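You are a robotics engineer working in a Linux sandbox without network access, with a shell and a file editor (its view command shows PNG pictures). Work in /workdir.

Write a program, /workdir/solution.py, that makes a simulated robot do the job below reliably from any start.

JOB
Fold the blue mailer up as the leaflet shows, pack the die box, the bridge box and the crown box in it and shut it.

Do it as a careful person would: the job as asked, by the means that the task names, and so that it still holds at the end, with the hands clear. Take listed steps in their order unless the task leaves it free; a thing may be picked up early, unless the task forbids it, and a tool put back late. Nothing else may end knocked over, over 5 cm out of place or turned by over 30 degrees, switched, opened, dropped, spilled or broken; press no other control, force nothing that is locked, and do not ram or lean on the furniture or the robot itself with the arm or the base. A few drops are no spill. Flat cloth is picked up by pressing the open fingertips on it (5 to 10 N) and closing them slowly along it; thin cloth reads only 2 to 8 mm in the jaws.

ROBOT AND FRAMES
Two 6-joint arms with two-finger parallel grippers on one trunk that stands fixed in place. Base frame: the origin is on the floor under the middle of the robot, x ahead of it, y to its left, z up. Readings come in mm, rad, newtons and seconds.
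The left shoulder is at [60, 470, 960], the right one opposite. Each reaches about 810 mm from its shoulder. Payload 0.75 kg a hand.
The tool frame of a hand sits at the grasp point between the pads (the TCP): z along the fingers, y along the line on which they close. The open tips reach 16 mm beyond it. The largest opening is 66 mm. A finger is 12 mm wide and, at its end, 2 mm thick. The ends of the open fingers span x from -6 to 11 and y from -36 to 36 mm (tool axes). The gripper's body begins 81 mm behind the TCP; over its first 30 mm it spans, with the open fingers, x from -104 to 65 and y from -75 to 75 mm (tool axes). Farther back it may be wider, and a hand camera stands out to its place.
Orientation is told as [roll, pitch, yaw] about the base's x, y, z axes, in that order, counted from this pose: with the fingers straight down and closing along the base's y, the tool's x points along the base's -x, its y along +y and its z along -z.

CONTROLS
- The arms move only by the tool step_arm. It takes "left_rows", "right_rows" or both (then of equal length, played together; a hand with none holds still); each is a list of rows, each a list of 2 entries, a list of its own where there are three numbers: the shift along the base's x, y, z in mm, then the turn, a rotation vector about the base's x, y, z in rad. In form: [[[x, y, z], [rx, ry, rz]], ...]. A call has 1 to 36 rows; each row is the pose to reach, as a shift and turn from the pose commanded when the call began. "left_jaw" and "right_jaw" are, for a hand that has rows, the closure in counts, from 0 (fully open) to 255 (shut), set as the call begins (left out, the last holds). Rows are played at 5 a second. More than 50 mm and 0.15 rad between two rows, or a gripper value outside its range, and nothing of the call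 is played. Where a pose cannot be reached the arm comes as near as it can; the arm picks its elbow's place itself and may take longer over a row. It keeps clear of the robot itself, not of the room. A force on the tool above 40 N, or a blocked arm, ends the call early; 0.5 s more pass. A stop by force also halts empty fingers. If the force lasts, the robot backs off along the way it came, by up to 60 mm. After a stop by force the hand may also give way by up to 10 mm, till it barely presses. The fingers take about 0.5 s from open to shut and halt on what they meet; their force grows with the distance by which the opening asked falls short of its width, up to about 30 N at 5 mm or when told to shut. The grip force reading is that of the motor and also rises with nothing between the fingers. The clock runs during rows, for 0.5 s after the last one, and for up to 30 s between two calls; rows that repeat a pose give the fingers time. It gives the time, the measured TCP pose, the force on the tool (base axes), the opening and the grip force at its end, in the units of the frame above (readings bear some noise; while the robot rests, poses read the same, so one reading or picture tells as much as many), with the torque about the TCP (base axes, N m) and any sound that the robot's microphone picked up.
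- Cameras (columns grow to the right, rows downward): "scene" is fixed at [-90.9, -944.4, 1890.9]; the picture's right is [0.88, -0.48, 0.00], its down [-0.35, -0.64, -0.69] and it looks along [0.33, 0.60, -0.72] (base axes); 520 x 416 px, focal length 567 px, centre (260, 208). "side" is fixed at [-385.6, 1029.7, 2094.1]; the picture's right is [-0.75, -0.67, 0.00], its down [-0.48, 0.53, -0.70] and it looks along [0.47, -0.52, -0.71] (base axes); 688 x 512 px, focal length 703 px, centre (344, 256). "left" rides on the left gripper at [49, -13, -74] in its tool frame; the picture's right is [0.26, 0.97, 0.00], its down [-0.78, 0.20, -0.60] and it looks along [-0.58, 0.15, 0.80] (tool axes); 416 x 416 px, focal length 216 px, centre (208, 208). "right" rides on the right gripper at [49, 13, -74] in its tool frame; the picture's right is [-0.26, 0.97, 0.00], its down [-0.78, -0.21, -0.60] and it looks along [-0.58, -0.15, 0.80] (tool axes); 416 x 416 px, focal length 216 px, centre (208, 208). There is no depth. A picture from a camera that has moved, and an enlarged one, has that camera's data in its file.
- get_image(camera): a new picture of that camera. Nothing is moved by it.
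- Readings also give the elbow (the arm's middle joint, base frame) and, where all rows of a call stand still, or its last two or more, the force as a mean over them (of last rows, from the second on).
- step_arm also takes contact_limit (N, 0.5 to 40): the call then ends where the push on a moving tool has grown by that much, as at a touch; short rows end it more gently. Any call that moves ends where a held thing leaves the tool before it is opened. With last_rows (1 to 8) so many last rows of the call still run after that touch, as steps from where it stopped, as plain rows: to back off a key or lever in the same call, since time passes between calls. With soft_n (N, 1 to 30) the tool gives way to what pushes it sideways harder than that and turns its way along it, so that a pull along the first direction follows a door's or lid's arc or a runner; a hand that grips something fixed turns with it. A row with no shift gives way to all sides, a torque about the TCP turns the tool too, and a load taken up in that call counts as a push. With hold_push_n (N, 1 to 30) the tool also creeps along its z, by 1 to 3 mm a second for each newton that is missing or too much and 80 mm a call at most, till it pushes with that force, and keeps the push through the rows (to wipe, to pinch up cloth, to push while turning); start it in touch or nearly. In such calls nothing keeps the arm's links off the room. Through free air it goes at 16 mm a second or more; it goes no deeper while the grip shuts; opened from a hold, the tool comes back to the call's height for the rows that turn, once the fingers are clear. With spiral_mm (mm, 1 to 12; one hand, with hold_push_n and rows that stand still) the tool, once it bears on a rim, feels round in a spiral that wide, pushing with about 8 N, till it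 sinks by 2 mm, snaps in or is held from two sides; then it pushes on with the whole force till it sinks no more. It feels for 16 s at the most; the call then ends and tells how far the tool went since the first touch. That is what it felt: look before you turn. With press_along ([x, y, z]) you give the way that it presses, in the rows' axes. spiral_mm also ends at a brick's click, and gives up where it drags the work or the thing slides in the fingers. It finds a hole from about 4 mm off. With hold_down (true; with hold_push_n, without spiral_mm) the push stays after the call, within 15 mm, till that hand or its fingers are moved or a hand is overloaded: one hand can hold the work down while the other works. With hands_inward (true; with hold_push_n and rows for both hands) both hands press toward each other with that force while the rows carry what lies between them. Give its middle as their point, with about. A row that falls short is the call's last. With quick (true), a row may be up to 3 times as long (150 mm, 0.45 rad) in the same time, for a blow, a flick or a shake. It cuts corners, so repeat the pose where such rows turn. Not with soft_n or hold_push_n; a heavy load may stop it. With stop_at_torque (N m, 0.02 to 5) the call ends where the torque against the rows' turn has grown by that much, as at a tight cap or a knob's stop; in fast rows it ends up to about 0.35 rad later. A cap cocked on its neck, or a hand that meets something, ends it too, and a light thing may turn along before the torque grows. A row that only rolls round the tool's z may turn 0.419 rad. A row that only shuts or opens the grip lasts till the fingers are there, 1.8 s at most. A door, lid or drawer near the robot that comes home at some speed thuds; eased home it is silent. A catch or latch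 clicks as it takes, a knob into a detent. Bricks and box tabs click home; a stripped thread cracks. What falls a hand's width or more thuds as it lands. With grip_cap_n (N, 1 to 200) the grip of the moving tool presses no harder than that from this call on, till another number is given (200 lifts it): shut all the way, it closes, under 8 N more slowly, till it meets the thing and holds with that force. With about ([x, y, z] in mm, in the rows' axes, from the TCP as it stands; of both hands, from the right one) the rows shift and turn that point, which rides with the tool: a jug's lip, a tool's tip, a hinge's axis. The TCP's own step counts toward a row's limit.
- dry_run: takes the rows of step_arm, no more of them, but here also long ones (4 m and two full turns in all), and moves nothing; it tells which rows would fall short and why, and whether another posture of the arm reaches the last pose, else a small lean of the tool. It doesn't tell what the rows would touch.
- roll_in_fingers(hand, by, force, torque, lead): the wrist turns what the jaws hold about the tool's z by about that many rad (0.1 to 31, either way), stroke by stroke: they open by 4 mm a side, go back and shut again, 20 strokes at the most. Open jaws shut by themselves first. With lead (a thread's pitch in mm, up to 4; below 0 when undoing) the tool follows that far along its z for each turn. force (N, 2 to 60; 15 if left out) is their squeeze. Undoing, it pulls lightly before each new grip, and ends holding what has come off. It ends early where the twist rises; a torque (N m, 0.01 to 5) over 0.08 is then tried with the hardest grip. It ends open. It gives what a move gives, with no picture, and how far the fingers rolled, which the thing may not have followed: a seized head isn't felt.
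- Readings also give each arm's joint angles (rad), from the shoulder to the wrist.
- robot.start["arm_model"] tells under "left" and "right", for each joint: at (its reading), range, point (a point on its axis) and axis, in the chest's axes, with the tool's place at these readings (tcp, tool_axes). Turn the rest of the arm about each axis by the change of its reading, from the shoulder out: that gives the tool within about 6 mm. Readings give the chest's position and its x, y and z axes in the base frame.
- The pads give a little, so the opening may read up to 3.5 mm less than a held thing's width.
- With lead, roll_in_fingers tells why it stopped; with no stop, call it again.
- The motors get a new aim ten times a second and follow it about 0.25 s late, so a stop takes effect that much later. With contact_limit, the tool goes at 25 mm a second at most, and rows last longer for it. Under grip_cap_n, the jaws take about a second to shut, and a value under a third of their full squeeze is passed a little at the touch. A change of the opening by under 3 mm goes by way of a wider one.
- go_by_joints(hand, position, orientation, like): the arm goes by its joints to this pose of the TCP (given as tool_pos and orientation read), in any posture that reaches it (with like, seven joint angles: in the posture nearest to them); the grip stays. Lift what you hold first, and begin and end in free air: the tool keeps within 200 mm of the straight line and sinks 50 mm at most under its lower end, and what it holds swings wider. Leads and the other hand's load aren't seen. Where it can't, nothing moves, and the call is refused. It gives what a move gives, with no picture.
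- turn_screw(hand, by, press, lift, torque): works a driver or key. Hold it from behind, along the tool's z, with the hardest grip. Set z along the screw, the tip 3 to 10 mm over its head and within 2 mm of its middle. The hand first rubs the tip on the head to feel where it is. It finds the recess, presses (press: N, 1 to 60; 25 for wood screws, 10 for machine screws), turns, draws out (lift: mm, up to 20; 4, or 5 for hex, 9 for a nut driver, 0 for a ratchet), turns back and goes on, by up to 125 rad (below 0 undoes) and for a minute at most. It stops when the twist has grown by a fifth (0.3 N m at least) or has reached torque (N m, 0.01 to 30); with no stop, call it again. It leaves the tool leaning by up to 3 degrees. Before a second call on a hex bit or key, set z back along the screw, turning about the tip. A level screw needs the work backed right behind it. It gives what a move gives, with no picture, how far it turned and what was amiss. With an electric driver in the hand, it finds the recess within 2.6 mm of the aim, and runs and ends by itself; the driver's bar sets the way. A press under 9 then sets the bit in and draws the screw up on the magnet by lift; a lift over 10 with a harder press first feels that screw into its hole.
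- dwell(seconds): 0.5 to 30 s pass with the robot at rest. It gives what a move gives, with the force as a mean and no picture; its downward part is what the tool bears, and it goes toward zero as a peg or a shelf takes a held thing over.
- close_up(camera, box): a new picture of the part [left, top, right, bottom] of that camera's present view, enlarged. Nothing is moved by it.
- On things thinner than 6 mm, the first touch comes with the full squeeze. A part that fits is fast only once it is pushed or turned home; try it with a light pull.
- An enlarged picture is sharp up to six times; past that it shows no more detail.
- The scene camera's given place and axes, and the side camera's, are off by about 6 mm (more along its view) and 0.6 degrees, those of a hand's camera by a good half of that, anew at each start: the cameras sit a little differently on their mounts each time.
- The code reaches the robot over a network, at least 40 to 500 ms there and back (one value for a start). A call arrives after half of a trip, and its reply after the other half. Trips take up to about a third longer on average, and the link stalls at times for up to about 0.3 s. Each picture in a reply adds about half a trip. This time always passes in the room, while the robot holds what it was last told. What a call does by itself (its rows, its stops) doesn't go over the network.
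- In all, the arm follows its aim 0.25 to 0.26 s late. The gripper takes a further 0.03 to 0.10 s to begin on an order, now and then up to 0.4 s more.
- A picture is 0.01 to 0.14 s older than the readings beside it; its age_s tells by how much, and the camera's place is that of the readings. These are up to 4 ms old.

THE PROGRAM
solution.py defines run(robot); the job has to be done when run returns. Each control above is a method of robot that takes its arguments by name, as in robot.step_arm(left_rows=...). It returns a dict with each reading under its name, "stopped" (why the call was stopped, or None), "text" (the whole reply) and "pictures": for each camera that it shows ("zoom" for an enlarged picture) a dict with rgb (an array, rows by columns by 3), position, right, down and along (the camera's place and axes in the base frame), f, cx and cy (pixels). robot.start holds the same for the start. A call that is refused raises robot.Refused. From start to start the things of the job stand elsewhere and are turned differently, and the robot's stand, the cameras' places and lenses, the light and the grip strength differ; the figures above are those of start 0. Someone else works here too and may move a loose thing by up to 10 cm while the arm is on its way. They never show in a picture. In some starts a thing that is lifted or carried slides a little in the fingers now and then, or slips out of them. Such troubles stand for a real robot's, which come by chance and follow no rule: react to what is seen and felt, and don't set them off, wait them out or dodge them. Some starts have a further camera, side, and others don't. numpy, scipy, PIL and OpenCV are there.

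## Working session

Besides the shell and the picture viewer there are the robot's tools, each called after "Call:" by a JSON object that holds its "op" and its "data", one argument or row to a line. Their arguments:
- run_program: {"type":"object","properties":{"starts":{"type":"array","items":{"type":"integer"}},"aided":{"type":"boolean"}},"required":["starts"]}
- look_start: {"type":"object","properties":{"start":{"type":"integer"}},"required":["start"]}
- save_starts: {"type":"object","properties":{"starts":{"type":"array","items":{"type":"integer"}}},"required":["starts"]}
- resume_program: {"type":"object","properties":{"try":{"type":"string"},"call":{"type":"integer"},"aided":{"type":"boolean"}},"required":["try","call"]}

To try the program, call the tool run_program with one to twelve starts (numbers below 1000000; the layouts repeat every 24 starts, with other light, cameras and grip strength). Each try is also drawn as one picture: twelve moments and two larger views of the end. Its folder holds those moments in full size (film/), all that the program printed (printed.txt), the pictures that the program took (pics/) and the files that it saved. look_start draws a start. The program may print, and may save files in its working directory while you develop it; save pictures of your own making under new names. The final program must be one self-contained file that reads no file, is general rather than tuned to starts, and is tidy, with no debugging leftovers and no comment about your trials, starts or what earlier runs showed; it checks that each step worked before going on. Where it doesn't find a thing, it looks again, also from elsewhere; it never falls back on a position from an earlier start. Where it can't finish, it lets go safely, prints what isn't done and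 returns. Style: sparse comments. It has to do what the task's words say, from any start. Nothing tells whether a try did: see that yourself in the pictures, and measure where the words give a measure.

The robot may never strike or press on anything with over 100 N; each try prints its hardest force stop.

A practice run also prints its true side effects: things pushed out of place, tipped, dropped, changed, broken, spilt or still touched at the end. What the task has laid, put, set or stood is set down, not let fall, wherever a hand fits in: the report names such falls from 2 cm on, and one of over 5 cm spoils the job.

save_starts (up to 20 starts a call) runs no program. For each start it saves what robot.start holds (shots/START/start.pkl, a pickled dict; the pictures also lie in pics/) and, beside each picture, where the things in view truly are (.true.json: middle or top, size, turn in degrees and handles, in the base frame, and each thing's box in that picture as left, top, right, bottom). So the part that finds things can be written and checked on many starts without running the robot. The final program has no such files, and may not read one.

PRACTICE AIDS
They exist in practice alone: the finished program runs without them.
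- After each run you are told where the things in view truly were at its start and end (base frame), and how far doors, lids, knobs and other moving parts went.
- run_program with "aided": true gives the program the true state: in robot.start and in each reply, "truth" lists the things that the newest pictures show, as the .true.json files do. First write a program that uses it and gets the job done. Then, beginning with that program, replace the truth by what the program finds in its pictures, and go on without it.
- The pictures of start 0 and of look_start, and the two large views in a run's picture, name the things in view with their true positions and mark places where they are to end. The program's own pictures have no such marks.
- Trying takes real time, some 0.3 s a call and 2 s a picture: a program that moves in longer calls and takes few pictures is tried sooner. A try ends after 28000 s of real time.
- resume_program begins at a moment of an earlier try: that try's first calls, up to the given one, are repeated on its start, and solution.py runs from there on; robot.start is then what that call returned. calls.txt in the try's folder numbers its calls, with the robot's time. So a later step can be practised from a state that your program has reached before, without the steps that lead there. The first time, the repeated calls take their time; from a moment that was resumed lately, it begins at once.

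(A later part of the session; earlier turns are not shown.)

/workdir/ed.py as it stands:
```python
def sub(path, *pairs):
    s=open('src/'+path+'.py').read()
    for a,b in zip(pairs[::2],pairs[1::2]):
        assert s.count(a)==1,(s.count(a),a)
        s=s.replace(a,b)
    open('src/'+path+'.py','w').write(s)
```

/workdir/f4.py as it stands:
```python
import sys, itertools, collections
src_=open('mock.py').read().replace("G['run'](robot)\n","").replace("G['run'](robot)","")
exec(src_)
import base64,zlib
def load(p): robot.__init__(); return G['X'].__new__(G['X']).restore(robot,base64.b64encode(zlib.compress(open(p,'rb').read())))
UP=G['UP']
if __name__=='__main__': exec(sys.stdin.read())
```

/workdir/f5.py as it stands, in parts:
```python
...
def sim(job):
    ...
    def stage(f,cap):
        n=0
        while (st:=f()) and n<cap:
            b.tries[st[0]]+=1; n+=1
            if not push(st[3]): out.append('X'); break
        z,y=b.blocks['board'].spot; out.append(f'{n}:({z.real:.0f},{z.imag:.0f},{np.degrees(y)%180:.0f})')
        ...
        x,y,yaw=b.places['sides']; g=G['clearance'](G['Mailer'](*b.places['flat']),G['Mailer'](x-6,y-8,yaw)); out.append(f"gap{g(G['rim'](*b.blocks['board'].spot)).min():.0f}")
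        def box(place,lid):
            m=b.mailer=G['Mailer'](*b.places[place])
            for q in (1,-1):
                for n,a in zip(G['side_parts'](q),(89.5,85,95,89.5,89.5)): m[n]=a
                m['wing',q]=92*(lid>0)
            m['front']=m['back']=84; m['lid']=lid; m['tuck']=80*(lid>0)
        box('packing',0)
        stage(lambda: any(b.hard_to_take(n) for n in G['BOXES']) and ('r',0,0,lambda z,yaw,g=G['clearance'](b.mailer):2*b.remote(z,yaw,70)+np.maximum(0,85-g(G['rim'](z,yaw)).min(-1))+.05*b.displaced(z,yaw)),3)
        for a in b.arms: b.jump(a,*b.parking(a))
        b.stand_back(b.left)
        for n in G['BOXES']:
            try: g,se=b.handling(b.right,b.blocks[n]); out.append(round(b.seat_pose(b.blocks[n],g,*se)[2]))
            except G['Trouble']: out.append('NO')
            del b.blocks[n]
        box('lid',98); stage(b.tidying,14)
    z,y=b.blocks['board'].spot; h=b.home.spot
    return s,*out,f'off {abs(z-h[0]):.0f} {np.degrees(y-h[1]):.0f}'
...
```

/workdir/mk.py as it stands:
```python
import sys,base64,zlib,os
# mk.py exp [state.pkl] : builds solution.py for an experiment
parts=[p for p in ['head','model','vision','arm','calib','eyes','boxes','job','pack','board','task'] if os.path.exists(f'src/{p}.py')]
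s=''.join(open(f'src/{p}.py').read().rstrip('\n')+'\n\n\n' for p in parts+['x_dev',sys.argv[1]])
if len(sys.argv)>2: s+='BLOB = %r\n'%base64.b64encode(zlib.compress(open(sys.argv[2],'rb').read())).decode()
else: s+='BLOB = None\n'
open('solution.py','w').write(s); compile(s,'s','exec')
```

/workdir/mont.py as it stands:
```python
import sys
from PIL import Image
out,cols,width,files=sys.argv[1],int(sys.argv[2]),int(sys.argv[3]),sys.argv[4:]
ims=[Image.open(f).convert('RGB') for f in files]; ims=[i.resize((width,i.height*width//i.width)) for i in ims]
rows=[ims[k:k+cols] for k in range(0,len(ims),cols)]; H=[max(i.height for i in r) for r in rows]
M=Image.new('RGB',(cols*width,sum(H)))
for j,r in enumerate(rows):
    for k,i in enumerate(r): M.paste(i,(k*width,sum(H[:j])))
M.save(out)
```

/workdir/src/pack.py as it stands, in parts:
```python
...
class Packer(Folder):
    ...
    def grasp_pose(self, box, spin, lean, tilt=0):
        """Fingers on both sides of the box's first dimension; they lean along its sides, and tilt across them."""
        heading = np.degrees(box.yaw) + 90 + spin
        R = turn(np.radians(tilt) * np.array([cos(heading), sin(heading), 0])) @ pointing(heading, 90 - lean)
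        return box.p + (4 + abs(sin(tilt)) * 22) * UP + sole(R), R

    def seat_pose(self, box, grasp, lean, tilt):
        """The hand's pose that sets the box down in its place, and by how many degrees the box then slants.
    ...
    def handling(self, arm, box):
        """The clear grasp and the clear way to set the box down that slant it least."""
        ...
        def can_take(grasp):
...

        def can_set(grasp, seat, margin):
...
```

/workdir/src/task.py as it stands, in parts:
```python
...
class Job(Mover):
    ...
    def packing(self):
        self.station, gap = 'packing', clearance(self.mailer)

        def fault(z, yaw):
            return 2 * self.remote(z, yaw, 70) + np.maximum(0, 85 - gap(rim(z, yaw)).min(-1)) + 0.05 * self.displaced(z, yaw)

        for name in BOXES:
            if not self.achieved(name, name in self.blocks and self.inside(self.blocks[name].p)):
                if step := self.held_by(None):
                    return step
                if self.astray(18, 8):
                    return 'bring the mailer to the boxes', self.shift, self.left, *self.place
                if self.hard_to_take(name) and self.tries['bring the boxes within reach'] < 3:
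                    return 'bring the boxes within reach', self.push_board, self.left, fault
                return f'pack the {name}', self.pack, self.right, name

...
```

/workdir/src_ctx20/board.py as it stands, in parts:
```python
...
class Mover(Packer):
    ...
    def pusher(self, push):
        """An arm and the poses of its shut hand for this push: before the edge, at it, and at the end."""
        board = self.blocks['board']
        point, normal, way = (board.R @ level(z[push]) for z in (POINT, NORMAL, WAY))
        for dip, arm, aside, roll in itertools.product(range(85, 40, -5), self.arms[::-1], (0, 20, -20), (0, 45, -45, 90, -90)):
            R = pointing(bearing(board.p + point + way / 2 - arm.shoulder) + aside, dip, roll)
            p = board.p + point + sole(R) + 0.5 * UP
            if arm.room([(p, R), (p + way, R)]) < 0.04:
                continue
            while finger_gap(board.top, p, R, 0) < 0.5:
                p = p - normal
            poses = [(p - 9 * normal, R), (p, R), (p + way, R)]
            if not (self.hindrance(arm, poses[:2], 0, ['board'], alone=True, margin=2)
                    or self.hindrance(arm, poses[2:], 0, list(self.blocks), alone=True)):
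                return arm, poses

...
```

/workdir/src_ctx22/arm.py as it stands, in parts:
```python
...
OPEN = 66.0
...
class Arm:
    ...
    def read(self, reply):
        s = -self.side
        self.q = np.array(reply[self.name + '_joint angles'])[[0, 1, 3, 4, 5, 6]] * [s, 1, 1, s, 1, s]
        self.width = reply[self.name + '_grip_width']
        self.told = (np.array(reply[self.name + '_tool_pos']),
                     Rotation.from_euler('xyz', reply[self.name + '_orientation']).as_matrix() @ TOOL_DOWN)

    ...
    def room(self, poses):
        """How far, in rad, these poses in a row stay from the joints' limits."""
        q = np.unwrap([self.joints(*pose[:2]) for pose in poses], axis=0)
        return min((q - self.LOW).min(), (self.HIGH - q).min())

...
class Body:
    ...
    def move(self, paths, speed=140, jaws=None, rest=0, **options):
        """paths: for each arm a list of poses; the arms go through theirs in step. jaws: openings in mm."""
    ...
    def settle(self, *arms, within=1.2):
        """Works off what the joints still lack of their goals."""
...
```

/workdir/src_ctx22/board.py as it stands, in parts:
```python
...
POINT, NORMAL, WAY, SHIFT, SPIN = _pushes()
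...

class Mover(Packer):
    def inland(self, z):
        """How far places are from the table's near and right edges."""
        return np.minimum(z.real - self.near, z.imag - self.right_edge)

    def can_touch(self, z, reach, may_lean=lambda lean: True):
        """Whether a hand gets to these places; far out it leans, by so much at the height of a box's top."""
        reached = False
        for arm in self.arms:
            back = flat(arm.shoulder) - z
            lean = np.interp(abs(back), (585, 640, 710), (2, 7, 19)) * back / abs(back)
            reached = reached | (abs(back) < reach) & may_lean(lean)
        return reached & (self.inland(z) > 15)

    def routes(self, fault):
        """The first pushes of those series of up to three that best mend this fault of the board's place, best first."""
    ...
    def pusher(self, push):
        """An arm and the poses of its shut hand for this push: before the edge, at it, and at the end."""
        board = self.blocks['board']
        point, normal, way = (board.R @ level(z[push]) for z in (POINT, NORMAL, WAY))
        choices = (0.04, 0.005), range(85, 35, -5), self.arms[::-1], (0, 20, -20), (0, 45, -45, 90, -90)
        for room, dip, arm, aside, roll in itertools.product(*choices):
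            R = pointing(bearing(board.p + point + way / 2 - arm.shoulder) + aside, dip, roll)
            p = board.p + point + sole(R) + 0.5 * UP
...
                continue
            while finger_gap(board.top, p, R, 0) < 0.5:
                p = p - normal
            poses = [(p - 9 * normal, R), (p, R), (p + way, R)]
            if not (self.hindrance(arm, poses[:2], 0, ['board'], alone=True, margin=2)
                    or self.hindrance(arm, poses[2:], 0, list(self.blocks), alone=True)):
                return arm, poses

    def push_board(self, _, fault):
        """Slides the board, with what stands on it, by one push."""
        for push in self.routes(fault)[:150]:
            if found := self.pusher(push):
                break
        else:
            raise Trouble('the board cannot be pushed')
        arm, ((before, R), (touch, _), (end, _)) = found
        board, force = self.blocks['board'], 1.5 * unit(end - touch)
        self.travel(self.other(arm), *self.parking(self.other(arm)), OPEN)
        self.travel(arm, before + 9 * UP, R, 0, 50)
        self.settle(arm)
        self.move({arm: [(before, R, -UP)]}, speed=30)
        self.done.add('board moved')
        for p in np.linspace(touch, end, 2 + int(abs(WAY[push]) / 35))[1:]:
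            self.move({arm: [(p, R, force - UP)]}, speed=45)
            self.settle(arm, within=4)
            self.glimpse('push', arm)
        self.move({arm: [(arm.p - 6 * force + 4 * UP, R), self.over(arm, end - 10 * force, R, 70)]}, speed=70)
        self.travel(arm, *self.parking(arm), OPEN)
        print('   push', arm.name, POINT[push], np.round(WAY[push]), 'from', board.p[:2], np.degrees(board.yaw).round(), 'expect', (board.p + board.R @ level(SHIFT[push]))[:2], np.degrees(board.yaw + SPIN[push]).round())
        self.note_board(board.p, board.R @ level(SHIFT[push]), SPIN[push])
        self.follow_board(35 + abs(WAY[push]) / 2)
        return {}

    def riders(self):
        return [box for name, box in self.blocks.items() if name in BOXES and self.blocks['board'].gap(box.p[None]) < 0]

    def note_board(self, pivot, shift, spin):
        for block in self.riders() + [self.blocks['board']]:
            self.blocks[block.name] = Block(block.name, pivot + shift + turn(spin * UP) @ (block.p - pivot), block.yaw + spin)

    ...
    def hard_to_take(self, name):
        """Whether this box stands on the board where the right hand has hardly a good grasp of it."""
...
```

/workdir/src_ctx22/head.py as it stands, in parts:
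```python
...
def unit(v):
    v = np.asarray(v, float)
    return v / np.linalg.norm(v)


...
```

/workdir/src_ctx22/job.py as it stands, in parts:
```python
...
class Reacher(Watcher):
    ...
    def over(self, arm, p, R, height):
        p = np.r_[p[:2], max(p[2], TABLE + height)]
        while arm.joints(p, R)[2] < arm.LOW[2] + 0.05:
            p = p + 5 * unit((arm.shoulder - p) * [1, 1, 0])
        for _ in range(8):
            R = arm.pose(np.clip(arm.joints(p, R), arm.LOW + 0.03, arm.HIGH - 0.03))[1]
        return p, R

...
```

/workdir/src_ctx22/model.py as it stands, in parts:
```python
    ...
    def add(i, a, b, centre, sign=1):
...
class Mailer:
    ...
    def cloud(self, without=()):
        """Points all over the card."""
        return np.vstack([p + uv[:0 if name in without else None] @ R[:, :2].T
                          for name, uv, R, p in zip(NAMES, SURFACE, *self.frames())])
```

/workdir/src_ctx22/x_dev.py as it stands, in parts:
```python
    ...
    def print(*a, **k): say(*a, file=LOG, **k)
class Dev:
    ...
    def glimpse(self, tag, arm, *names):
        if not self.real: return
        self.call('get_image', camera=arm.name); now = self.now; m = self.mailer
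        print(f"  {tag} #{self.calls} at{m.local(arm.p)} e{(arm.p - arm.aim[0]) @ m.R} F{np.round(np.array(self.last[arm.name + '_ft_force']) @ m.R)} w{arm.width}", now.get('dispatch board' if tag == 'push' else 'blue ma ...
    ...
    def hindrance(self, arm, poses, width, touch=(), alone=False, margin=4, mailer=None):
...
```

View /workdir/runs/119_start75/film.png

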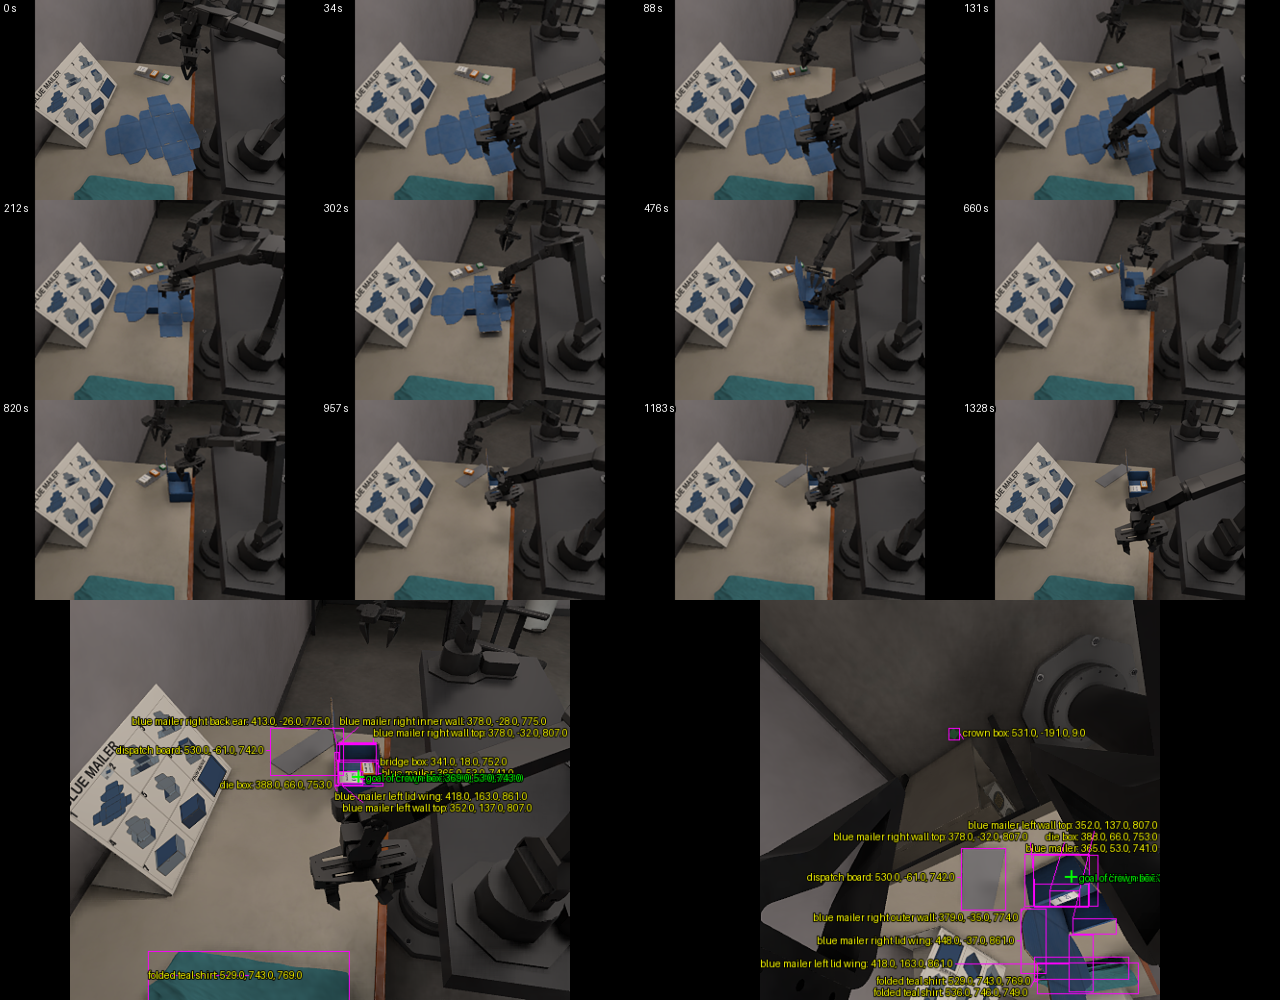

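```bash
cd /workdir && grep -n "push" runs/119_start75/log.txt | cut -c1-170 | head -40; sed -n 595,620p runs/119_start75/calls.txt | cut -c1-260; ls runs/119_start75 | grep state; grep -n "def glimpse" -A16 src/x_dev.py
```

```text
8:push the board aside
9:  push #40 at[  29.9 -480.8    2.1] e[ 0.8 -1.3  0.2] F[-14.  -5.   6.] w0.2 [533.0, -43.0, 742.0] -102.0
10:  push #42 at[  44.5 -461.6    3. ] e[0.2 0.2 1. ] F[-18.  -7.   7.] w0.2 [535.0, -29.0, 743.0] -96.0
11:  push #45 at[  59.  -440.7    2.1] e[-0.6  3.6  0.1] F[-19.  -5.   5.] w0.2 [535.0, -13.0, 742.0] -89.0
12:   push right (-42.5-100j) (70+0j) from [526.6 -54.1] 72.0 expect [528.5 -20.2] 92.0
15:push the board aside
16:  push #67 at[ -58.9 -325.6    0.6] e[ 0.7 -3.1 -0.1] F[-8. -5.  7.] w0.1 [542.0, -35.0, 742.0] -80.0
17:  push #69 at[ -69.8 -356.4    1.7] e[ 2.2 -2.9  1. ] F[14.  8. -5.] w0.1 [547.0, -56.0, 742.0] -72.0
18:  push #71 at[ -81.8 -385.1    3.1] e[ 2.5 -0.7  2.4] F[12.  8. -3.] w0.1 [552.0, -75.0, 742.0] -64.0
19:   push right (42.5+60j) (-100+0j) from [532.1 -10.8] 91.0 expect [546.2 -79.1] 118.0
22:push the board aside
23:  push #94 at[ -60.1 -415.6   -0.4] e[ 0.9 -6.3  0.2] F[-17.  -9.   9.] w0.0 [570.0, -94.0, 742.0] -54.0
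24:   push right (42.5+40j) (-30+0j) from [548.2 -73.8] 117.0 expect [563.5 -95. ] 123.0
142:  pushed #441 at[ 52.2 -46.3  40.6] e[-2.   2.1 -0.5] F[-9. -7.  6.] w0.1 [382.0, 115.0, 742.0]  172.0 -0.5 83.7
146:  pushed #451 at[-41.7 -49.5  46.2] e[ 4.2 -0.6  0.7] F[7. 6. 1.] w0.1 [382.0, 116.0, 742.0]  161.3 None 83.7
180:  push #546 at[ 237.5 -159.5    3. ] e[-2.7  8.3  1.1] F[-14.  -7.   6.] w0.0 [543.0, -73.0, 742.0] -41.0
181:  push #551 at[ 220.4 -133.7    2.4] e[-5.2  7.9  0.4] F[-10.  -7.   7.] w0.0 [527.0, -59.0, 742.0] -35.0
182:   push right (-42.5-60j) (60+0j) from [566.  -92.4] 127.0 expect [533.  -63.9] 142.0
193:  push #605 at[ 116.  -139.7    8.3] e[4.5 0.2 5.4] F[ 3.  1. 13.] w0.0 [529.0, -61.0, 742.0] -35.0
194:  push #610 at[ 143.9 -174.1    8. ] e[ 14.9 -18.8   5.1] F[-0.  1. 18.] w0.0 [530.0, -61.0, 742.0] -35.0
196:  push #615 at[ 147.3 -169.     7.4] e[0.8 1.7 4.5] F[-3. -1. 22.] w0.0 [530.0, -61.0, 742.0] -35.0
198:   push right (42.5+20j) (-70+0j) from [523.9 -59.7] 146.0 expect [582.7 -91.8] 155.0
595 879.2 s step_arm
596 881.9 s step_arm
597 882.8 s step_arm
598 883.6 s step_arm
599 884.4 s step_arm
600 885.4 s step_arm
601 886.7 s step_arm
602 887.5 s step_arm
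603 888.3 s step_arm
604 889.1 s step_arm
605 889.1 s get_image
606 890.4 s step_arm
607 891.1 s step_arm
608 892.1 s step_arm
609 892.9 s step_arm
610 893.0 s get_image
611 894.2 s step_arm
612 894.9 s step_arm
613 895.7 s step_arm
614 896.7 s step_arm
615 896.8 s get_image
616 898.6 s step_arm
617 899.4 s go_by_joints
618 900.2 s step_arm
619 903.8 s step_arm
620 903.8 s close_up
state_106.pkl
state_124.pkl
state_140.pkl
state_152.pkl
state_170.pkl
state_188.pkl
state_207.pkl
state_225.pkl
state_238.pkl
state_252.pkl
state_271.pkl
state_288.pkl
state_300.pkl
state_317.pkl
state_32.pkl
state_332.pkl
state_344.pkl
state_349.pkl
state_373.pkl
state_401.pkl
state_412.pkl
state_421.pkl
state_436.pkl
state_447.pkl
state_457.pkl
state_482.pkl
state_487.pkl
state_514.pkl
state_526.pkl
state_535.pkl
state_56.pkl
state_562.pkl
state_584.pkl
state_645.pkl
state_657.pkl
state_680.pkl
state_718.pkl
state_748.pkl
state_780.pkl
state_812.pkl
state_82.pkl
state_844.pkl
state_875.pkl
state_905.pkl
state_937.pkl
26:    def glimpse(self, tag, arm, *names):
27-        if not self.real: return
28-        self.call('get_image', camera=arm.name); now = self.now; m = self.mailer
29-        print(f"  {tag} #{self.calls} at{m.local(arm.p)} e{(arm.p - arm.aim[0]) @ m.R} F{np.round(np.array(self.last[arm.name + '_ft_force']) @ m.R)} w{arm.width}", now.get('dispatch board' if tag == 'push' else 'blue mailer', {}).get('centre'), now.get('dispatch board', {}).get('yaw') if tag == 'push' else '', *[now.get(self.true_name(n), {}).get('now') for n in names])
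30-    def saw(self, m, views):
31-        T = self.T; t = T.get('blue mailer'); ab = lambda n: n[:2] if isinstance(n, str) else 'rl'[n[1] > 0] + ''.join(w[0] for w in n[0].split('_'))
32-        out = []
33-        for n in NAMES[1:]:
34-            k = T.get(self.true_name(n), {}).get('now')
35-            if abs(m[n] - self.said.get(n, 0)) > 4 or k is not None and abs(k - m[n]) > 3.5:
36-                out.append(f"{ab(n)}={m[n]:.0f}" + (f"({k:.0f})" if k is not None and abs(k - m[n]) > 2 else '?' if k is None and T else ''))
37-                self.said = {**self.said, n: m[n]}
38-        print(f"  saw z{self.n} #{self.calls} t{self.t:.0f} {m.p[:2]} {np.degrees(m.yaw):.1f}", f"e{(m.p - t['centre'])} {np.degrees(m.yaw) - t['yaw'] - 90:.1f}" if t else '', f"{share_found(views):.2f}", *out)
39-        pickle.dump(dict(tag='look', truth=T, before=self.mailer.__dict__, mailer=m.copy().__dict__, arms=[(a.q, a.offset, a.width) for a in self.arms],
40-                         views={k: {j: x for j, x in v.__dict__.items() if j not in ('blue', 'tint', 'dark', 'dim', 'votes')} for k, v in enumerate(views)}), open(f'v{self.n:02d}.pkl', 'wb'))
41-        ims = []
42-        for v in views:
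```

```bash
cd /workdir && grep -h "  push #" runs/11[89]_*/log.txt | python -c "
import sys,re,numpy as np
z=[float(re.search(r' e\[([^]]*)\]',l).group(1).split()[2]) for l in sys.stdin]
print(len(z),np.sort(z)[-25:],np.percentile(z,[1,10,50,90]))"; sed -n 75,113p src/job.py; grep -n "def settle" -A22 src/arm.py; grep -n "def move" -A42 src/arm.py
cat > /tmp/d.py <<'EOF'
b=load('runs/119_start75/state_584.pkl')
b.right.load=None
del b.blocks['die box']
print({k:(v.p.round(),round(np.degrees(v.yaw))) for k,v in b.blocks.items()}, b.mailer.p)
k=[(i,6) for i in range(len(G['POINT'])) if abs(G['POINT'][i,6]-(42.5+20j))<1 and abs(G['WAY'][i,6]+70)<1][0]
arm,poses=b.pusher(k)
for p,R in poses:
  for h in (0,9,30,60,100): print(p.round(),h,R[:,2].round(2),R[:,1].round(2),G['body_gap'](b.mailer.cloud(),p+h*UP,R).round(1),G['finger_gap'](b.mailer.cloud(),p+h*UP,R,0).round(1))
EOF
python f4.py < /tmp/d.py
```

```text
155 [2.6 2.6 2.6 2.8 2.8 2.8 2.9 3.  3.  3.  3.  3.  3.2 3.2 3.2 3.3 3.3 3.4
 3.6 4.4 4.5 4.5 4.5 5.1 5.4] [-1.346 -0.56   1.2    3.   ]

    def travel(self, arm, p, R, width, lowest=0):
        """Up, across by the lowest clear way, and down to the pose."""
        self.let_go(arm, 0)
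        self.resync(arm)
        shares = np.linspace(0, 1, 14)
        for margin, height, straight in itertools.product((10, 2), (25, 50, 90, 130, 180, 250), (True, False)):
            a, b = (arm.joints(*self.over(arm, *end, max(height, lowest))) for end in (arm.aim, (p, R)))
            way = [arm.between(a, b, t) if straight else arm.pose(a + t * (b - a)) for t in shares]
            if not self.hindrance(arm, way, max(width, arm.width), margin=margin):
                break
        else:
            raise NoWay(f'the {arm.name} hand has no clear way')
        start, *way = way[::13] if straight else way
        if abs(width - arm.width) < 3:
            return self.move({arm: [start, *way, (p, R)]})
        self.move({arm: [start]})
        self.move({arm: [*way, (p, R)]}, jaws={arm: width})

    def entry(self, arm, p, R, width):
        """The nearest place back along the fingers that the hand can come straight down to."""
        for start in p - np.outer((0, 15, 30, 45), R[:, 2]):
            if not self.hindrance(arm, [self.over(arm, start, R, height) for height in range(0, 200, 12)], width, alone=True, margin=7):
                return start
        return p

    def resync(self, arm):
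        """A stop leaves the commanded pose unknown, which shows as a lasting lag; in free air a jump mends that."""
        lag = np.abs(arm.q - arm.goal)[2:] / [0.022, 0.016, 0.014, 0.02]
        if lag.max() > 1 and arm.aim[0][2] > TABLE + 70 and not self.hindrance(arm, [arm.aim], arm.width, margin=15):
            print('   resync', arm.name, lag)
            with contextlib.suppress(Trouble):
                self.jump(arm, *arm.aim)

    def let_go(self, arm, rise=30):
        p, R = arm.aim
        if arm.force.any() or rise:
            self.move({arm: [(p, R), (p + rise * unit(0.2 * UP - R[:, 2]), R)]})

252:    def settle(self, *arms, within=1.2):
253-        """Works off what the joints still lack of their goals."""
254-        for _ in range(3):
255-            poses = {}
256-            for arm in arms:
257-                if np.linalg.norm(arm.p - arm.aim[0]) > within:
258-                    lack = arm.goal - arm.q
259-                    off = np.abs(lack) > 0.0012
260-                    onward = np.sign(lack) * arm.way > 0.5
261-                    arm.trim += np.clip(lack, -0.03, 0.03) * (off & onward)
262-                    arm.way = np.where(off, np.sign(lack), arm.way)
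263-                    poses[arm] = [arm.command(arm.goal, arm.force)]
264-            if not poses:
265-                break
266-            self.play(poses, {})
267-
268-    def grip(self, arm, width, **options):
269-        self.move({arm: [(*arm.aim, arm.force)]}, jaws={arm: width}, rest=1, **options)
270-
271-
195:    def move(self, paths, speed=140, jaws=None, rest=0, **options):
196-        """paths: for each arm a list of poses; the arms go through theirs in step. jaws: openings in mm."""
197-        plans = {arm: [] for arm in paths}
198-        for k in range(max(map(len, paths.values()))):
199-            legs, rows = {}, 1
200-            for arm, path in paths.items():
201-                p, R, *force = path[min(k, len(path) - 1)]
202-                q0, f0 = plans[arm][-1] if plans[arm] else (arm.goal, arm.force)
203-                q = arm.joints(np.asarray(p, float), R)
204-                if np.linalg.norm(arm.pose(q)[0] - p) > 3:
205-                    raise Trouble(f'the {arm.name} arm cannot reach {np.round(p)}')
206-                legs[arm] = q0, q, f0, np.array(force[0] if force else np.zeros(3), float)
207-                probes = [arm.between(q0, q, t) for t in np.linspace(0, 1, 5)]
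208-                swing = 4 * max(np.linalg.norm(rotvec(b[1] @ a[1].T)) for a, b in zip(probes, probes[1:]))
209-                rows = max(rows, swing / min(0.115, speed / 700), np.linalg.norm(p - probes[0][0]) / (speed / 5),
210-                           np.linalg.norm(legs[arm][3] - f0) / 4)
211-            rows = int(np.ceil(rows))
212-            for arm, (q0, q, f0, f) in legs.items():
213-                plans[arm] += [(arm.joints(*arm.between(q0, q, t)), f0 + t * (f - f0)) for t in np.arange(1, rows + 1) / rows]
214-        poses = {arm: [arm.command(*step) for step in plan + plan[-1:] * rest] for arm, plan in plans.items()}
215-        options.update({arm.name + '_jaw': counts(width) for arm, width in (jaws or {}).items()})
216-        self.play(poses, options)
217-
218-    def play(self, poses, options):
219-        def gap(a, b):
220-            return max(np.linalg.norm(a[0] - b[0]) / 48, np.linalg.norm(rotvec(a[1] @ b[1].T)) / 0.145)
221-
222-        while any(poses.values()):
223-            rows, last = {arm: [] for arm in poses}, {arm: arm.sent for arm in poses}
224-            for _ in range(36):
225-                if not any(poses.values()) or any(r and np.linalg.norm(r[-1][1]) > 2.8 for r in rows.values()):
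226-                    break
227-                share = 1 / np.ceil(max(gap(poses[arm][0], last[arm]) for arm in poses) + 1e-9)
228-                for arm in poses:
229-                    (p0, R0), (p, R) = last[arm], poses[arm].pop(0) if share == 1 else poses[arm][0]
230-                    p, R = last[arm] = p0 + share * (p - p0), turn(share * rotvec(R @ R0.T)) @ R0
231-                    rows[arm].append([(p - arm.sent[0]).tolist(), rotvec(R @ arm.sent[1].T).tolist()])
232-            reply = self.call('step_arm', **{arm.name + '_rows': rows[arm] for arm in rows}, **options)
233-            short = [key for key in reply if 'out of reach' in key or 'short' in key]
234-            for arm in poses:
235-                arm.sent = last[arm]
236-            if reply['stopped']:
237-                self.recover(poses)Traceback (most recent call last):
  File "/workdir/f4.py", line 7, in <module>
    if __name__=='__main__': exec(sys.stdin.read())
                             ~~~~^^^^^^^^^^^^^^^^^^
  File "<string>", line 3, in <module>
KeyError: 'die box'
```

```bash
cd /workdir && ls runs/119_start75/pics | grep -E "^(59[0-9]|60[0-9]|61[0-9]|62[01])_.*png"; python mont.py m.png 4 400 $(ls runs/119_start75/pics/{605,610,615,620}_*.png)
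```

```text
596_right.png
601_right.png
605_zoom.png
606_zoom.png
608_right.png
611_zoom.png
612_zoom.png
613_left.png
620_right.pngls: cannot access 'runs/119_start75/pics/610_*.png': No such file or directory
ls: cannot access 'runs/119_start75/pics/615_*.png': No such file or directory
```

```bash
cd /workdir && sed -i "/del b.blocks/d" /tmp/d.py && python f4.py < /tmp/d.py; grep -h "  push #" runs/11[89]_*/log.txt | awk '{print}' | python -c "
import sys,re
for l in sys.stdin:
    if float(re.search(r' e\[([^]]*)\]',l).group(1).split()[2])>3.25: print(l.strip()[:150])"; python - <<'EOF'
import re
n=0
for l in open('/workdir/runs/119_start75/calls.txt'):
    w=l.split()
    if len(w)>3 and w[0].isdigit() and 590<=int(w[0])<=622 and w[3]!='step_arm': print(l.strip())
EOF
ls runs/119_start75/pics | grep png | awk -F_ '$1>=535 && $1<=575' | tr '\n' ' '
```

```text
{'crown box': (array([ 481., -130.,  745.]), 139), 'bridge box': (array([526., -65., 745.]), 145), 'board': (array([524., -60., 740.]), 146)} [363.4  60.7 741.5]
[466. -45. 744.] 0 [ 0.4  0.7 -0.6] [-0.4  0.7  0.5] 20.9 22.3
[466. -45. 744.] 9 [ 0.4  0.7 -0.6] [-0.4  0.7  0.5] 20.2 17.0
[466. -45. 744.] 30 [ 0.4  0.7 -0.6] [-0.4  0.7  0.5] 21.7 6.4
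[466. -45. 744.] 60 [ 0.4  0.7 -0.6] [-0.4  0.7  0.5] 27.5 0.0
[466. -45. 744.] 100 [ 0.4  0.7 -0.6] [-0.4  0.7  0.5] 47.7 0.0
[473. -50. 744.] 0 [ 0.4  0.7 -0.6] [-0.4  0.7  0.5] 16.1 28.4
[473. -50. 744.] 9 [ 0.4  0.7 -0.6] [-0.4  0.7  0.5] 16.2 23.3
[473. -50. 744.] 30 [ 0.4  0.7 -0.6] [-0.4  0.7  0.5] 18.0 13.4
[473. -50. 744.] 60 [ 0.4  0.7 -0.6] [-0.4  0.7  0.5] 26.7 5.4
[473. -50. 744.] 100 [ 0.4  0.7 -0.6] [-0.4  0.7  0.5] 44.9 0.0
[532. -89. 744.] 0 [ 0.4  0.7 -0.6] [-0.4  0.7  0.5] 38.4 80.4
[532. -89. 744.] 9 [ 0.4  0.7 -0.6] [-0.4  0.7  0.5] 36.2 75.5
[532. -89. 744.] 30 [ 0.4  0.7 -0.6] [-0.4  0.7  0.5] 35.5 67.7
[532. -89. 744.] 60 [ 0.4  0.7 -0.6] [-0.4  0.7  0.5] 37.5 63.1
[532. -89. 744.] 100 [ 0.4  0.7 -0.6] [-0.4  0.7  0.5] 60.8 62.4
push #836 at[ 186.7 -250.5    4. ] e[ 3.8 -0.7  4.5] F[-5. -5. 12.] w0.0 [622.0, -92.0, 742.0] -108.0
push #841 at[ 192.1 -232.2    4. ] e[ 7.2 -5.7  4.4] F[ -4. -13.  13.] w0.0 [626.0, -85.0, 742.0] -111.0
push #978 at[ 144.8 -173.7    4.8] e[ 3.9 -0.5  4.5] F[ -7. -10.  10.] w0.0 [631.0, -51.0, 742.0] -118.0
push #102 at[  94.1 -418.3    3.9] e[1.6 0.3 3.6] F[-4. -5.  9.] w0.0 [548.0, -75.0, 742.0] -43.0
push #926 at[ 130.  -271.7    2.7] e[3.3 0.7 3.3] F[ 4. -1. 11.] w0.1 [605.0, -142.0, 742.0] 53.0
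push #928 at[ 140.3 -251.3    2.9] e[ 1.7 -0.8  3.4] F[-17. -15.  10.] w0.1 [612.0, -127.0, 742.0] 49.0
push #605 at[ 116.  -139.7    8.3] e[4.5 0.2 5.4] F[ 3.  1. 13.] w0.0 [529.0, -61.0, 742.0] -35.0
push #610 at[ 143.9 -174.1    8. ] e[ 14.9 -18.8   5.1] F[-0.  1. 18.] w0.0 [530.0, -61.0, 742.0] -35.0
push #615 at[ 147.3 -169.     7.4] e[0.8 1.7 4.5] F[-3. -1. 22.] w0.0 [530.0, -61.0, 742.0] -35.0
push #96 at[ 293.9 -187.2    4.4] e[-0.1 -2.1  3.3] F[-20.   5.  10.] w0.1 [518.0, -74.0, 742.0] 148.0
592 867.3 s get_image
605 889.1 s get_image
610 893.0 s get_image
615 896.8 s get_image
617 899.4 s go_by_joints
620 903.8 s close_up
621 903.9 s close_up
535_right.png 538_right.png 540_right.png 542_right.png 544_right.png 550_right.png 554_right.png 558_right.png 561_zoom.png 562_zoom.png 563_right.png 569_right.png 573_zoom.png 574_zoom.png 575_right.png 
```

```bash
cd /workdir && sed -n 96,140p src/pack.py; python - <<'EOF'
from ed import sub
sub('job', '''    def travel(self, arm, p, R, width, lowest=0):
''', '''    def shaft(self, arm, p, R):
        """The poses that the hand passes as it comes straight down to this one."""
        return [self.over(arm, p, R, height) for height in range(0, 200, 12)]

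    def travel(self, arm, p, R, width, lowest=0):
''', '''[self.over(arm, start, R, height) for height in range(0, 200, 12)]''', '''self.shaft(arm, start, R)''')
sub('board', '''                    or self.hindrance(arm, poses[2:], 0, list(self.blocks), alone=True)):
''', '''                    or any(self.hindrance(arm, self.shaft(arm, *pose), 0, list(self.blocks), True, 7) for pose in poses[::2])):
''', '''        for p in np.linspace(touch, end, 2 + int(abs(WAY[push]) / 35))[1:]:
            self.move({arm: [(p, R, force - UP)]}, speed=45)
            self.settle(arm, within=4)
            self.glimpse('push', arm)
        self.move({arm: [(arm.p - 6 * force + 4 * UP, R), self.over(arm, end - 10 * force, R, 70)]}, speed=70)
''', '''        for k in sorted({0, *range(push[1], 0, -3)}):
            p = touch + abs(WAY[push[0], k]) * unit(force)
            self.move({arm: [(p, R, force - UP)]}, speed=45)
            self.settle(arm, within=4)
            self.glimpse('push', arm)
            if arm.p[2] - p[2] > 4:
                print('the fingertip has ridden up onto the board')
                self.slippery.add((arm, POINT[push]))
                break
        push = push[0], k
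        self.move({arm: [(arm.p - 6 * force + 4 * UP, R), self.over(arm, p - 10 * force, R, 70)]}, speed=70)
''', '''            if arm.room([(p, R), (p + way, R)]) < room:
''', '''            if (arm, POINT[push]) in self.slippery or arm.room([(p, R), (p + way, R)]) < room:
''', '''class Mover(Packer):
''', '''class Mover(Packer):
    def __init__(self, robot):
        super().__init__(robot)
        self.slippery = set()

''')
EOF
grep -n "def restore" -A14 src/x_dev.py
```

```text
    def pick(self, arm, name):
        box, seen = self.blocks[name], True
        for _ in range(5):
            grasp, seat = self.handling(arm, box)
            p, R = self.grasp_pose(box, *grasp)
            self.travel(arm, p - 50 * R[:, 2], R, OPEN, 50)
            self.settle(arm, within=2)
            aimed, searched, seen = box, not seen, self.notice(name, [self.hand_view(arm)], box.p, 130)
            if searched and not seen:
                break
            box = seen or self.find(name, box.p)
            if seen and np.abs(box.top - aimed.top).max() < 12:
                break
        else:
            raise Trouble(f'the {name} kept moving')
        p, R = self.grasp_pose(box, *grasp)
        print('   grasp', grasp, 'seat', seat, 'slant', round(self.seat_pose(box, grasp, *seat)[2]))
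        self.move({arm: [(p - 26 * R[:, 2], R)]}, speed=70)
        self.settle(arm)
        self.move({arm: [(p, R)]}, speed=50)
        self.grip(arm, 0)
        self.glimpse('gripped', arm)
        if abs(arm.width - box.size[0]) > 5.5:
            self.grip(arm, OPEN)
            raise Trouble(f'the grasp missed the {name}')
        del self.blocks[name]
        arm.load = (np.vstack([box.top, box.top - box.size[2] * UP]) - p) @ R
        return box, grasp, seat

    def stow(self, arm, box, grasp, seat):
        """Carries the held box round the front of the lid and lowers it into its place."""
        self.move({arm: [self.over(arm, *arm.aim, 45)]}, speed=70)
        p, R, _ = self.seat_pose(box, grasp, *seat)
        self.travel(arm, self.mailer.at(-35, -180, p[2] - TABLE + 45), R, arm.width, 45)
        self.travel(arm, p + 84 * UP, R, arm.width, p[2] - TABLE + 75)
        self.look(None, shift=4)
        aimed, (p, R, _) = p, self.seat_pose(box, grasp, *seat)
        if np.linalg.norm(p - aimed) > 15:
            raise Trouble('the mailer has moved')
        self.move({arm: [(p + 78 * UP, R), (p + 55 * UP, R)]}, speed=70)
        self.settle(arm, within=1.5)
        self.move({arm: [(p + 8 * UP, R), (p - UP, R, -2 * UP)]}, speed=45)
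        self.glimpse('set', arm)

    def pack(self, arm, name):
111:    def restore(self, robot, blob):
112-        import base64, zlib
113-        d = pickle.loads(zlib.decompress(base64.b64decode(blob)))
114-        def make(cls, dd):
115-            o = cls.__new__(cls); o.__dict__.update(dd); return o
116-        self.left, self.right = self.arms = [make(Arm, a) for a in d.pop('_arms')]
117-        for a in self.arms: a.load = None; a.limits = np.delete(robot.start['arm_model'][a.name]['range'], 2, 0).T + [[0.004], [-0.004]] if 'arm_model' in robot.start else a.limits
118-        self.fixed = {k: make(View, v) for k, v in d.pop('_fixed').items()}
119-        self.mailer = make(Mailer, d.pop('_mailer'))
120-        self.blocks, self.holder, self.touched, self.done, self.tries, self.fast, self.cramped = {}, None, [], set(), collections.Counter(), {}, False; self.guesses, self.presses, self.clicks, self.headroom = [], 0, 0, {1: 0, -1: 0}; d.pop('things', 0)
121-        self.__dict__.update(d); self.robot = robot; self.last = robot.start
122-        self.holder = self.holder and getattr(self, self.holder); self.blocks = {k: Block(k, *v) for k, v in d.get('_blocks', {}).items()}
123-        if '_home' in d: self.home = Block('board', *d['_home'])
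124-        return self
125-    TRUE = {'front': 'front wall', 'back': 'back wall', 'lid': 'lid', 'tuck': 'tuck flap', 'front_ear': 'front ear', 'back_ear': 'back ear', 'wing': 'lid wing', 'outer': 'outer wall', 'top': 'wall top', 'inner': 'inner wall'}
```

```bash
cd /workdir && python - <<'EOF'
from ed import sub
sub('board', 'if arm.p[2] - p[2] > 4:', 'if self.riders() and arm.p[2] - p[2] > 4.2:', 'range(85, 35, -5)', 'range(85, 40, -5)')
sub('pack', '''            return not self.hindrance(arm, [self.grasp_pose(box, *grasp)], OPEN, [box.name, 'board'], True, 2)
''', '''            p, R = self.grasp_pose(box, *grasp)
            way = [(p, R), self.over(arm, p, R, 45), *self.shaft(arm, p - 50 * R[:, 2], R)]
            return not self.hindrance(arm, way, OPEN, [box.name, 'board'], True, 2)
''')
sub('x_dev', "d.pop('things', 0)", "d.pop('things', 0); d['slippery'] = set()")
EOF
grep -n "def dump\|def state\|pickle.dump" src/x_dev.py | cut -c1-200
python - <<'EOF'
s=open('/workdir/f5.py').read()
a=s.index("        stage(lambda: any(b.hard"); b=s.index("        for a in b.arms: b.jump")
line=s[a:b]
s=s[:a]+s[b:]
s=s.replace("        for n in G['BOXES']:\n", "        for n in G['BOXES']:\n    "+line.replace("any(b.hard_to_take(n) for n in G['BOXES'])","b.hard_to_take(n) and b.tries['r']<4").replace('\n','; out.pop()\n'))
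s=s.replace("        box('lid',98)","        out.append(f\"r{b.tries['r']}\"); box('lid',98)")
open('/workdir/f5.py','w').write(s)
EOF
python mk.py e49 && time python f5.py "[(s,k) for s in range(24) for k in range(8 if s in (3,6,21) else 3 if s in (0,19,15) else 1)]"
```

```text
39:        pickle.dump(dict(tag='look', truth=T, before=self.mailer.__dict__, mailer=m.copy().__dict__, arms=[(a.q, a.offset, a.width) for a in self.arms],
109:        pickle.dump(d, open(f'state_{tag}.pkl', 'wb'))
142:            pickle.dump(dict(tag=tag, truth=T, before=before.__dict__, mailer=m.copy().__dict__, arms=[(a.q, a.offset, a.width) for a in self.arms],
0 2:(541,-114,124) gap16 14 9 3 r0 2:(476,-45,116) off 17 2
0 3:(551,-118,133) gap16 12 9 3 r0 1:(461,-43,112) off 4 -2
0 3:(548,-117,121) gap20 12 9 3 r0 2:(469,-25,124) off 28 10
1 1:(529,-146,165) gap14 13 8 3 r0 0:(529,-146,165) off 26 8
2 1:(450,-231,59) gap24 12 8 3 r0 0:(450,-231,59) off 28 3
3 3:(565,-110,115) gap13 13 11 3 r0 3:(525,-58,81) off 6 9
3 4:(563,-105,119) gap13 14 14 3 r2 5:(527,-73,86) off 12 14
3 4:(568,-103,126) gap22 14 14 3 r0 2:(535,-61,93) off 13 21
3 3:(564,-99,121) gap13 13 14 3 r2 6:(513,-59,81) off 12 9
3 3:(583,-119,119) gap32 14 18 3 r2 5:(515,-62,86) off 14 14
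3 4:(584,-122,110) gap17 14 9 3 r0 4:(536,-50,83) off 15 11
3 3:(567,-100,121) gap16 12 8 3 r3 7:(524,-73,83) off 16 11
3 3:(557,-110,118) gap8 13 11 5 r0 2:(536,-74,91) off 20 19
4 0:(470,-169,121) gap36 20 8 3 r0 0:(470,-169,121) off 0 0
5 0:(558,-163,124) gap64 12 8 3 r0 0:(558,-163,124) off 0 0
6 2:(566,-173,60) gap10 13 8 3 r0 1:(604,-103,52) off 4 18
6 2:(581,-145,56) gap12 14 9 5 r0 1:(605,-108,43) off 14 9
6 2:(579,-154,51) gap12 17 11 3 r0 1:(616,-111,55) off 14 21
6 4:(567,-171,45) gap8 13 8 3 r0 1:(602,-125,40) off 17 6
6 2:(583,-146,54) gap10 20 9 5 r0 1:(604,-110,48) off 7 14
6 2:(576,-157,53) gap11 17 9 3 r0 1:(616,-103,42) off 1 8
6 2:(565,-179,60) gap16 13 8 3 r0 1:(629,-102,32) off 16 -2
6 3:(590,-156,63) gap10 13 11 8 r0 1:(628,-107,48) off 16 14
7 1:(511,-156,107) gap21 12 8 3 r0 2:(499,-93,93) off 17 12
8 0:(508,-273,117) gap144 12 8 3 r0 0:(508,-273,117) off 0 0
9 0:(447,-188,116) gap43 17 8 3 r0 0:(447,-188,116) off 0 0
10 0:(562,-207,106) gap94 12 8 3 r0 0:(562,-207,106) off 0 0
11 0:(526,-209,97) gap74 12 8 3 r0 0:(526,-209,97) off 0 0
12 0:(542,-194,76) gap22 12 8 3 r0 0:(542,-194,76) off 0 0
13 1:(576,-140,9) gap20 12 11 3 r0 0:(576,-140,9) off 31 -5
14 1:(467,-171,93) gap16 12 8 3 r0 0:(467,-171,93) off 29 12
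15 1:(359,-175,92) gap20 12 8 3 r0 4:(344,-164,86) off 26 7
15 1:(361,-171,91) gap16 12 8 3 r0 5:(343,-122,86) off 23 7
15 1:(363,-168,83) gap8 12 8 3 r0 0:(363,-168,83) off 31 4
16 0:(569,-177,84) gap33 12 8 3 r0 0:(569,-177,84) off 0 0
17 3:(517,-183,88) gap22 12 8 3 r0 0:(517,-183,88) off 20 -2
18 0:(425,-193,84) gap25 12 8 3 r0 0:(425,-193,84) off 0 0
19 3:(528,-111,130) gap16 12 8 3 r0 4:(421,-48,72) off 25 15
19 5:(511,-120,121) gap16 12 8 3 r0 4:(444,-54,70) off 10 13
19 3:(524,-108,120) gap13 12 8 3 r0 4:(445,-43,72) off 15 15
20 1:(429,-168,108) gap20 14 8 3 r0 1:(424,-152,108) off 16 -3
21 2:(594,-121,139) gap50 12 14 8 r1 3:(508,-37,4) off 31 2
21 3:(562,-95,122) gap21 12 14 9 r0 3:(534,-38,173) off 15 -9
21 3:(548,-105,122) gap22 20 11 8 r0 3:(521,-35,175) off 16 -7
21 3:(553,-86,128) gap14 12 14 9 r0 2:(538,-33,172) off 15 -10
21 4:(556,-89,129) gap16 12 14 9 r0 2:(524,-10,160) off 8 -22
21 3:(561,-102,123) gap29 14 14 9 r0 3:(521,-36,168) off 23 -14
21 3:(571,-87,135) gap17 12 18 3 r3 5:(513,-39,8) off 28 6
21 3:(561,-95,129) gap25 14 14 9 r0 2:(530,-34,178) off 12 -4
22 0:(499,-186,86) gap27 12 8 3 r0 0:(499,-186,86) off 0 0
23 1:(403,-185,83) gap20 12 8 3 r0 0:(403,-185,83) off 23 3
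real	1m31.696s
user	2m48.464s
sys	0m10.949s
```

```bash
cd /workdir && sed -i "s/self.tries\['bring the boxes within reach'\] < 3/self.tries['bring the boxes within reach'] < 5/" src/task.py && sed -n 100,110p src/x_dev.py | cut -c1-260 && python mk.py e49 && cat > /tmp/d.py <<'EOF'
b=load('runs/119_start75/state_584.pkl'); b.done.add('die box')
for i in range(7):
    st=b.packing(); print(st[0],{k:(v.p[:2].round(),round(np.degrees(v.yaw))) for k,v in b.blocks.items()})
    if st[0].startswith('pack'):
        x=b.blocks[st[3]]; g,se=b.handling(b.right,x); print(g,se,b.seat_pose(x,g,*se)[2]); del b.blocks[st[3]]; b.done.add(st[3])
        if st[3]=='crown box': break
        continue
    for k in b.routes(st[3])[:150]:
        if f:=b.pusher(k): break
    print('  ',G['POINT'][k],G['WAY'][k].round(),f[0].name,f[1][0][0].round(),f[1][0][1][:,2].round(2))
    B=b.blocks['board']; b.note_board(B.p,B.R@G['level'](G['SHIFT'][k]),G['SPIN'][k]); b.tries[st[0]]+=1
print(b.right_edge)
EOF
python f4.py < /tmp/d.py
```

```text
        Image.fromarray(rgb).save(f'z{self.n:02d}_{name}.png'); self.n += 1
    def store(self, tag, quiet=False):
        self.snapshots = getattr(self, 'snapshots', {})
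        for v in self.fixed.values():
            for k in ('rgb', 'blue', 'tint', 'dark', 'dim', 'votes'): v.__dict__.pop(k, None)
        d = {k: v for k, v in self.__dict__.items() if k not in ('robot', 'worker', 'snapshots', 'arms', 'left', 'right', 'fixed', 'mailer', 'last', 'now')}
        d.update(home=None, _home=(self.home.p, self.home.yaw))
        d.update(holder=self.holder and self.holder.name, blocks={}, _blocks={k: (b.p, b.yaw) for k, b in self.blocks.items()})
        d.update(_arms=[a.__dict__ for a in self.arms], _fixed={k: v.__dict__ for k, v in self.fixed.items()}, _mailer=self.mailer.__dict__)
        pickle.dump(d, open(f'state_{tag}.pkl', 'wb'))
        if not quiet: print(f'== state {tag} after call {self.calls}, t {self.t:.0f}')
bring the boxes within reach {'crown box': (array([ 481., -130.]), 139), 'bridge box': (array([526., -65.]), 145), 'board': (array([524., -60.]), 146)}
   (42.5+60j) (-80+0j) right [443. -78. 743.] [ 0.2  0.4 -0.9]
pack the bridge box {'crown box': (array([ 562., -162.]), 160), 'bridge box': (array([581., -85.]), 166), 'board': (array([577., -81.]), 167)}
(0, -20, 0) (4, 8) 17.841679756612532
pack the crown box {'crown box': (array([ 562., -162.]), 160), 'board': (array([577., -81.]), 167)}
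(270, -20, 0) (20, 8) 8.000000000000163
-174.0
```

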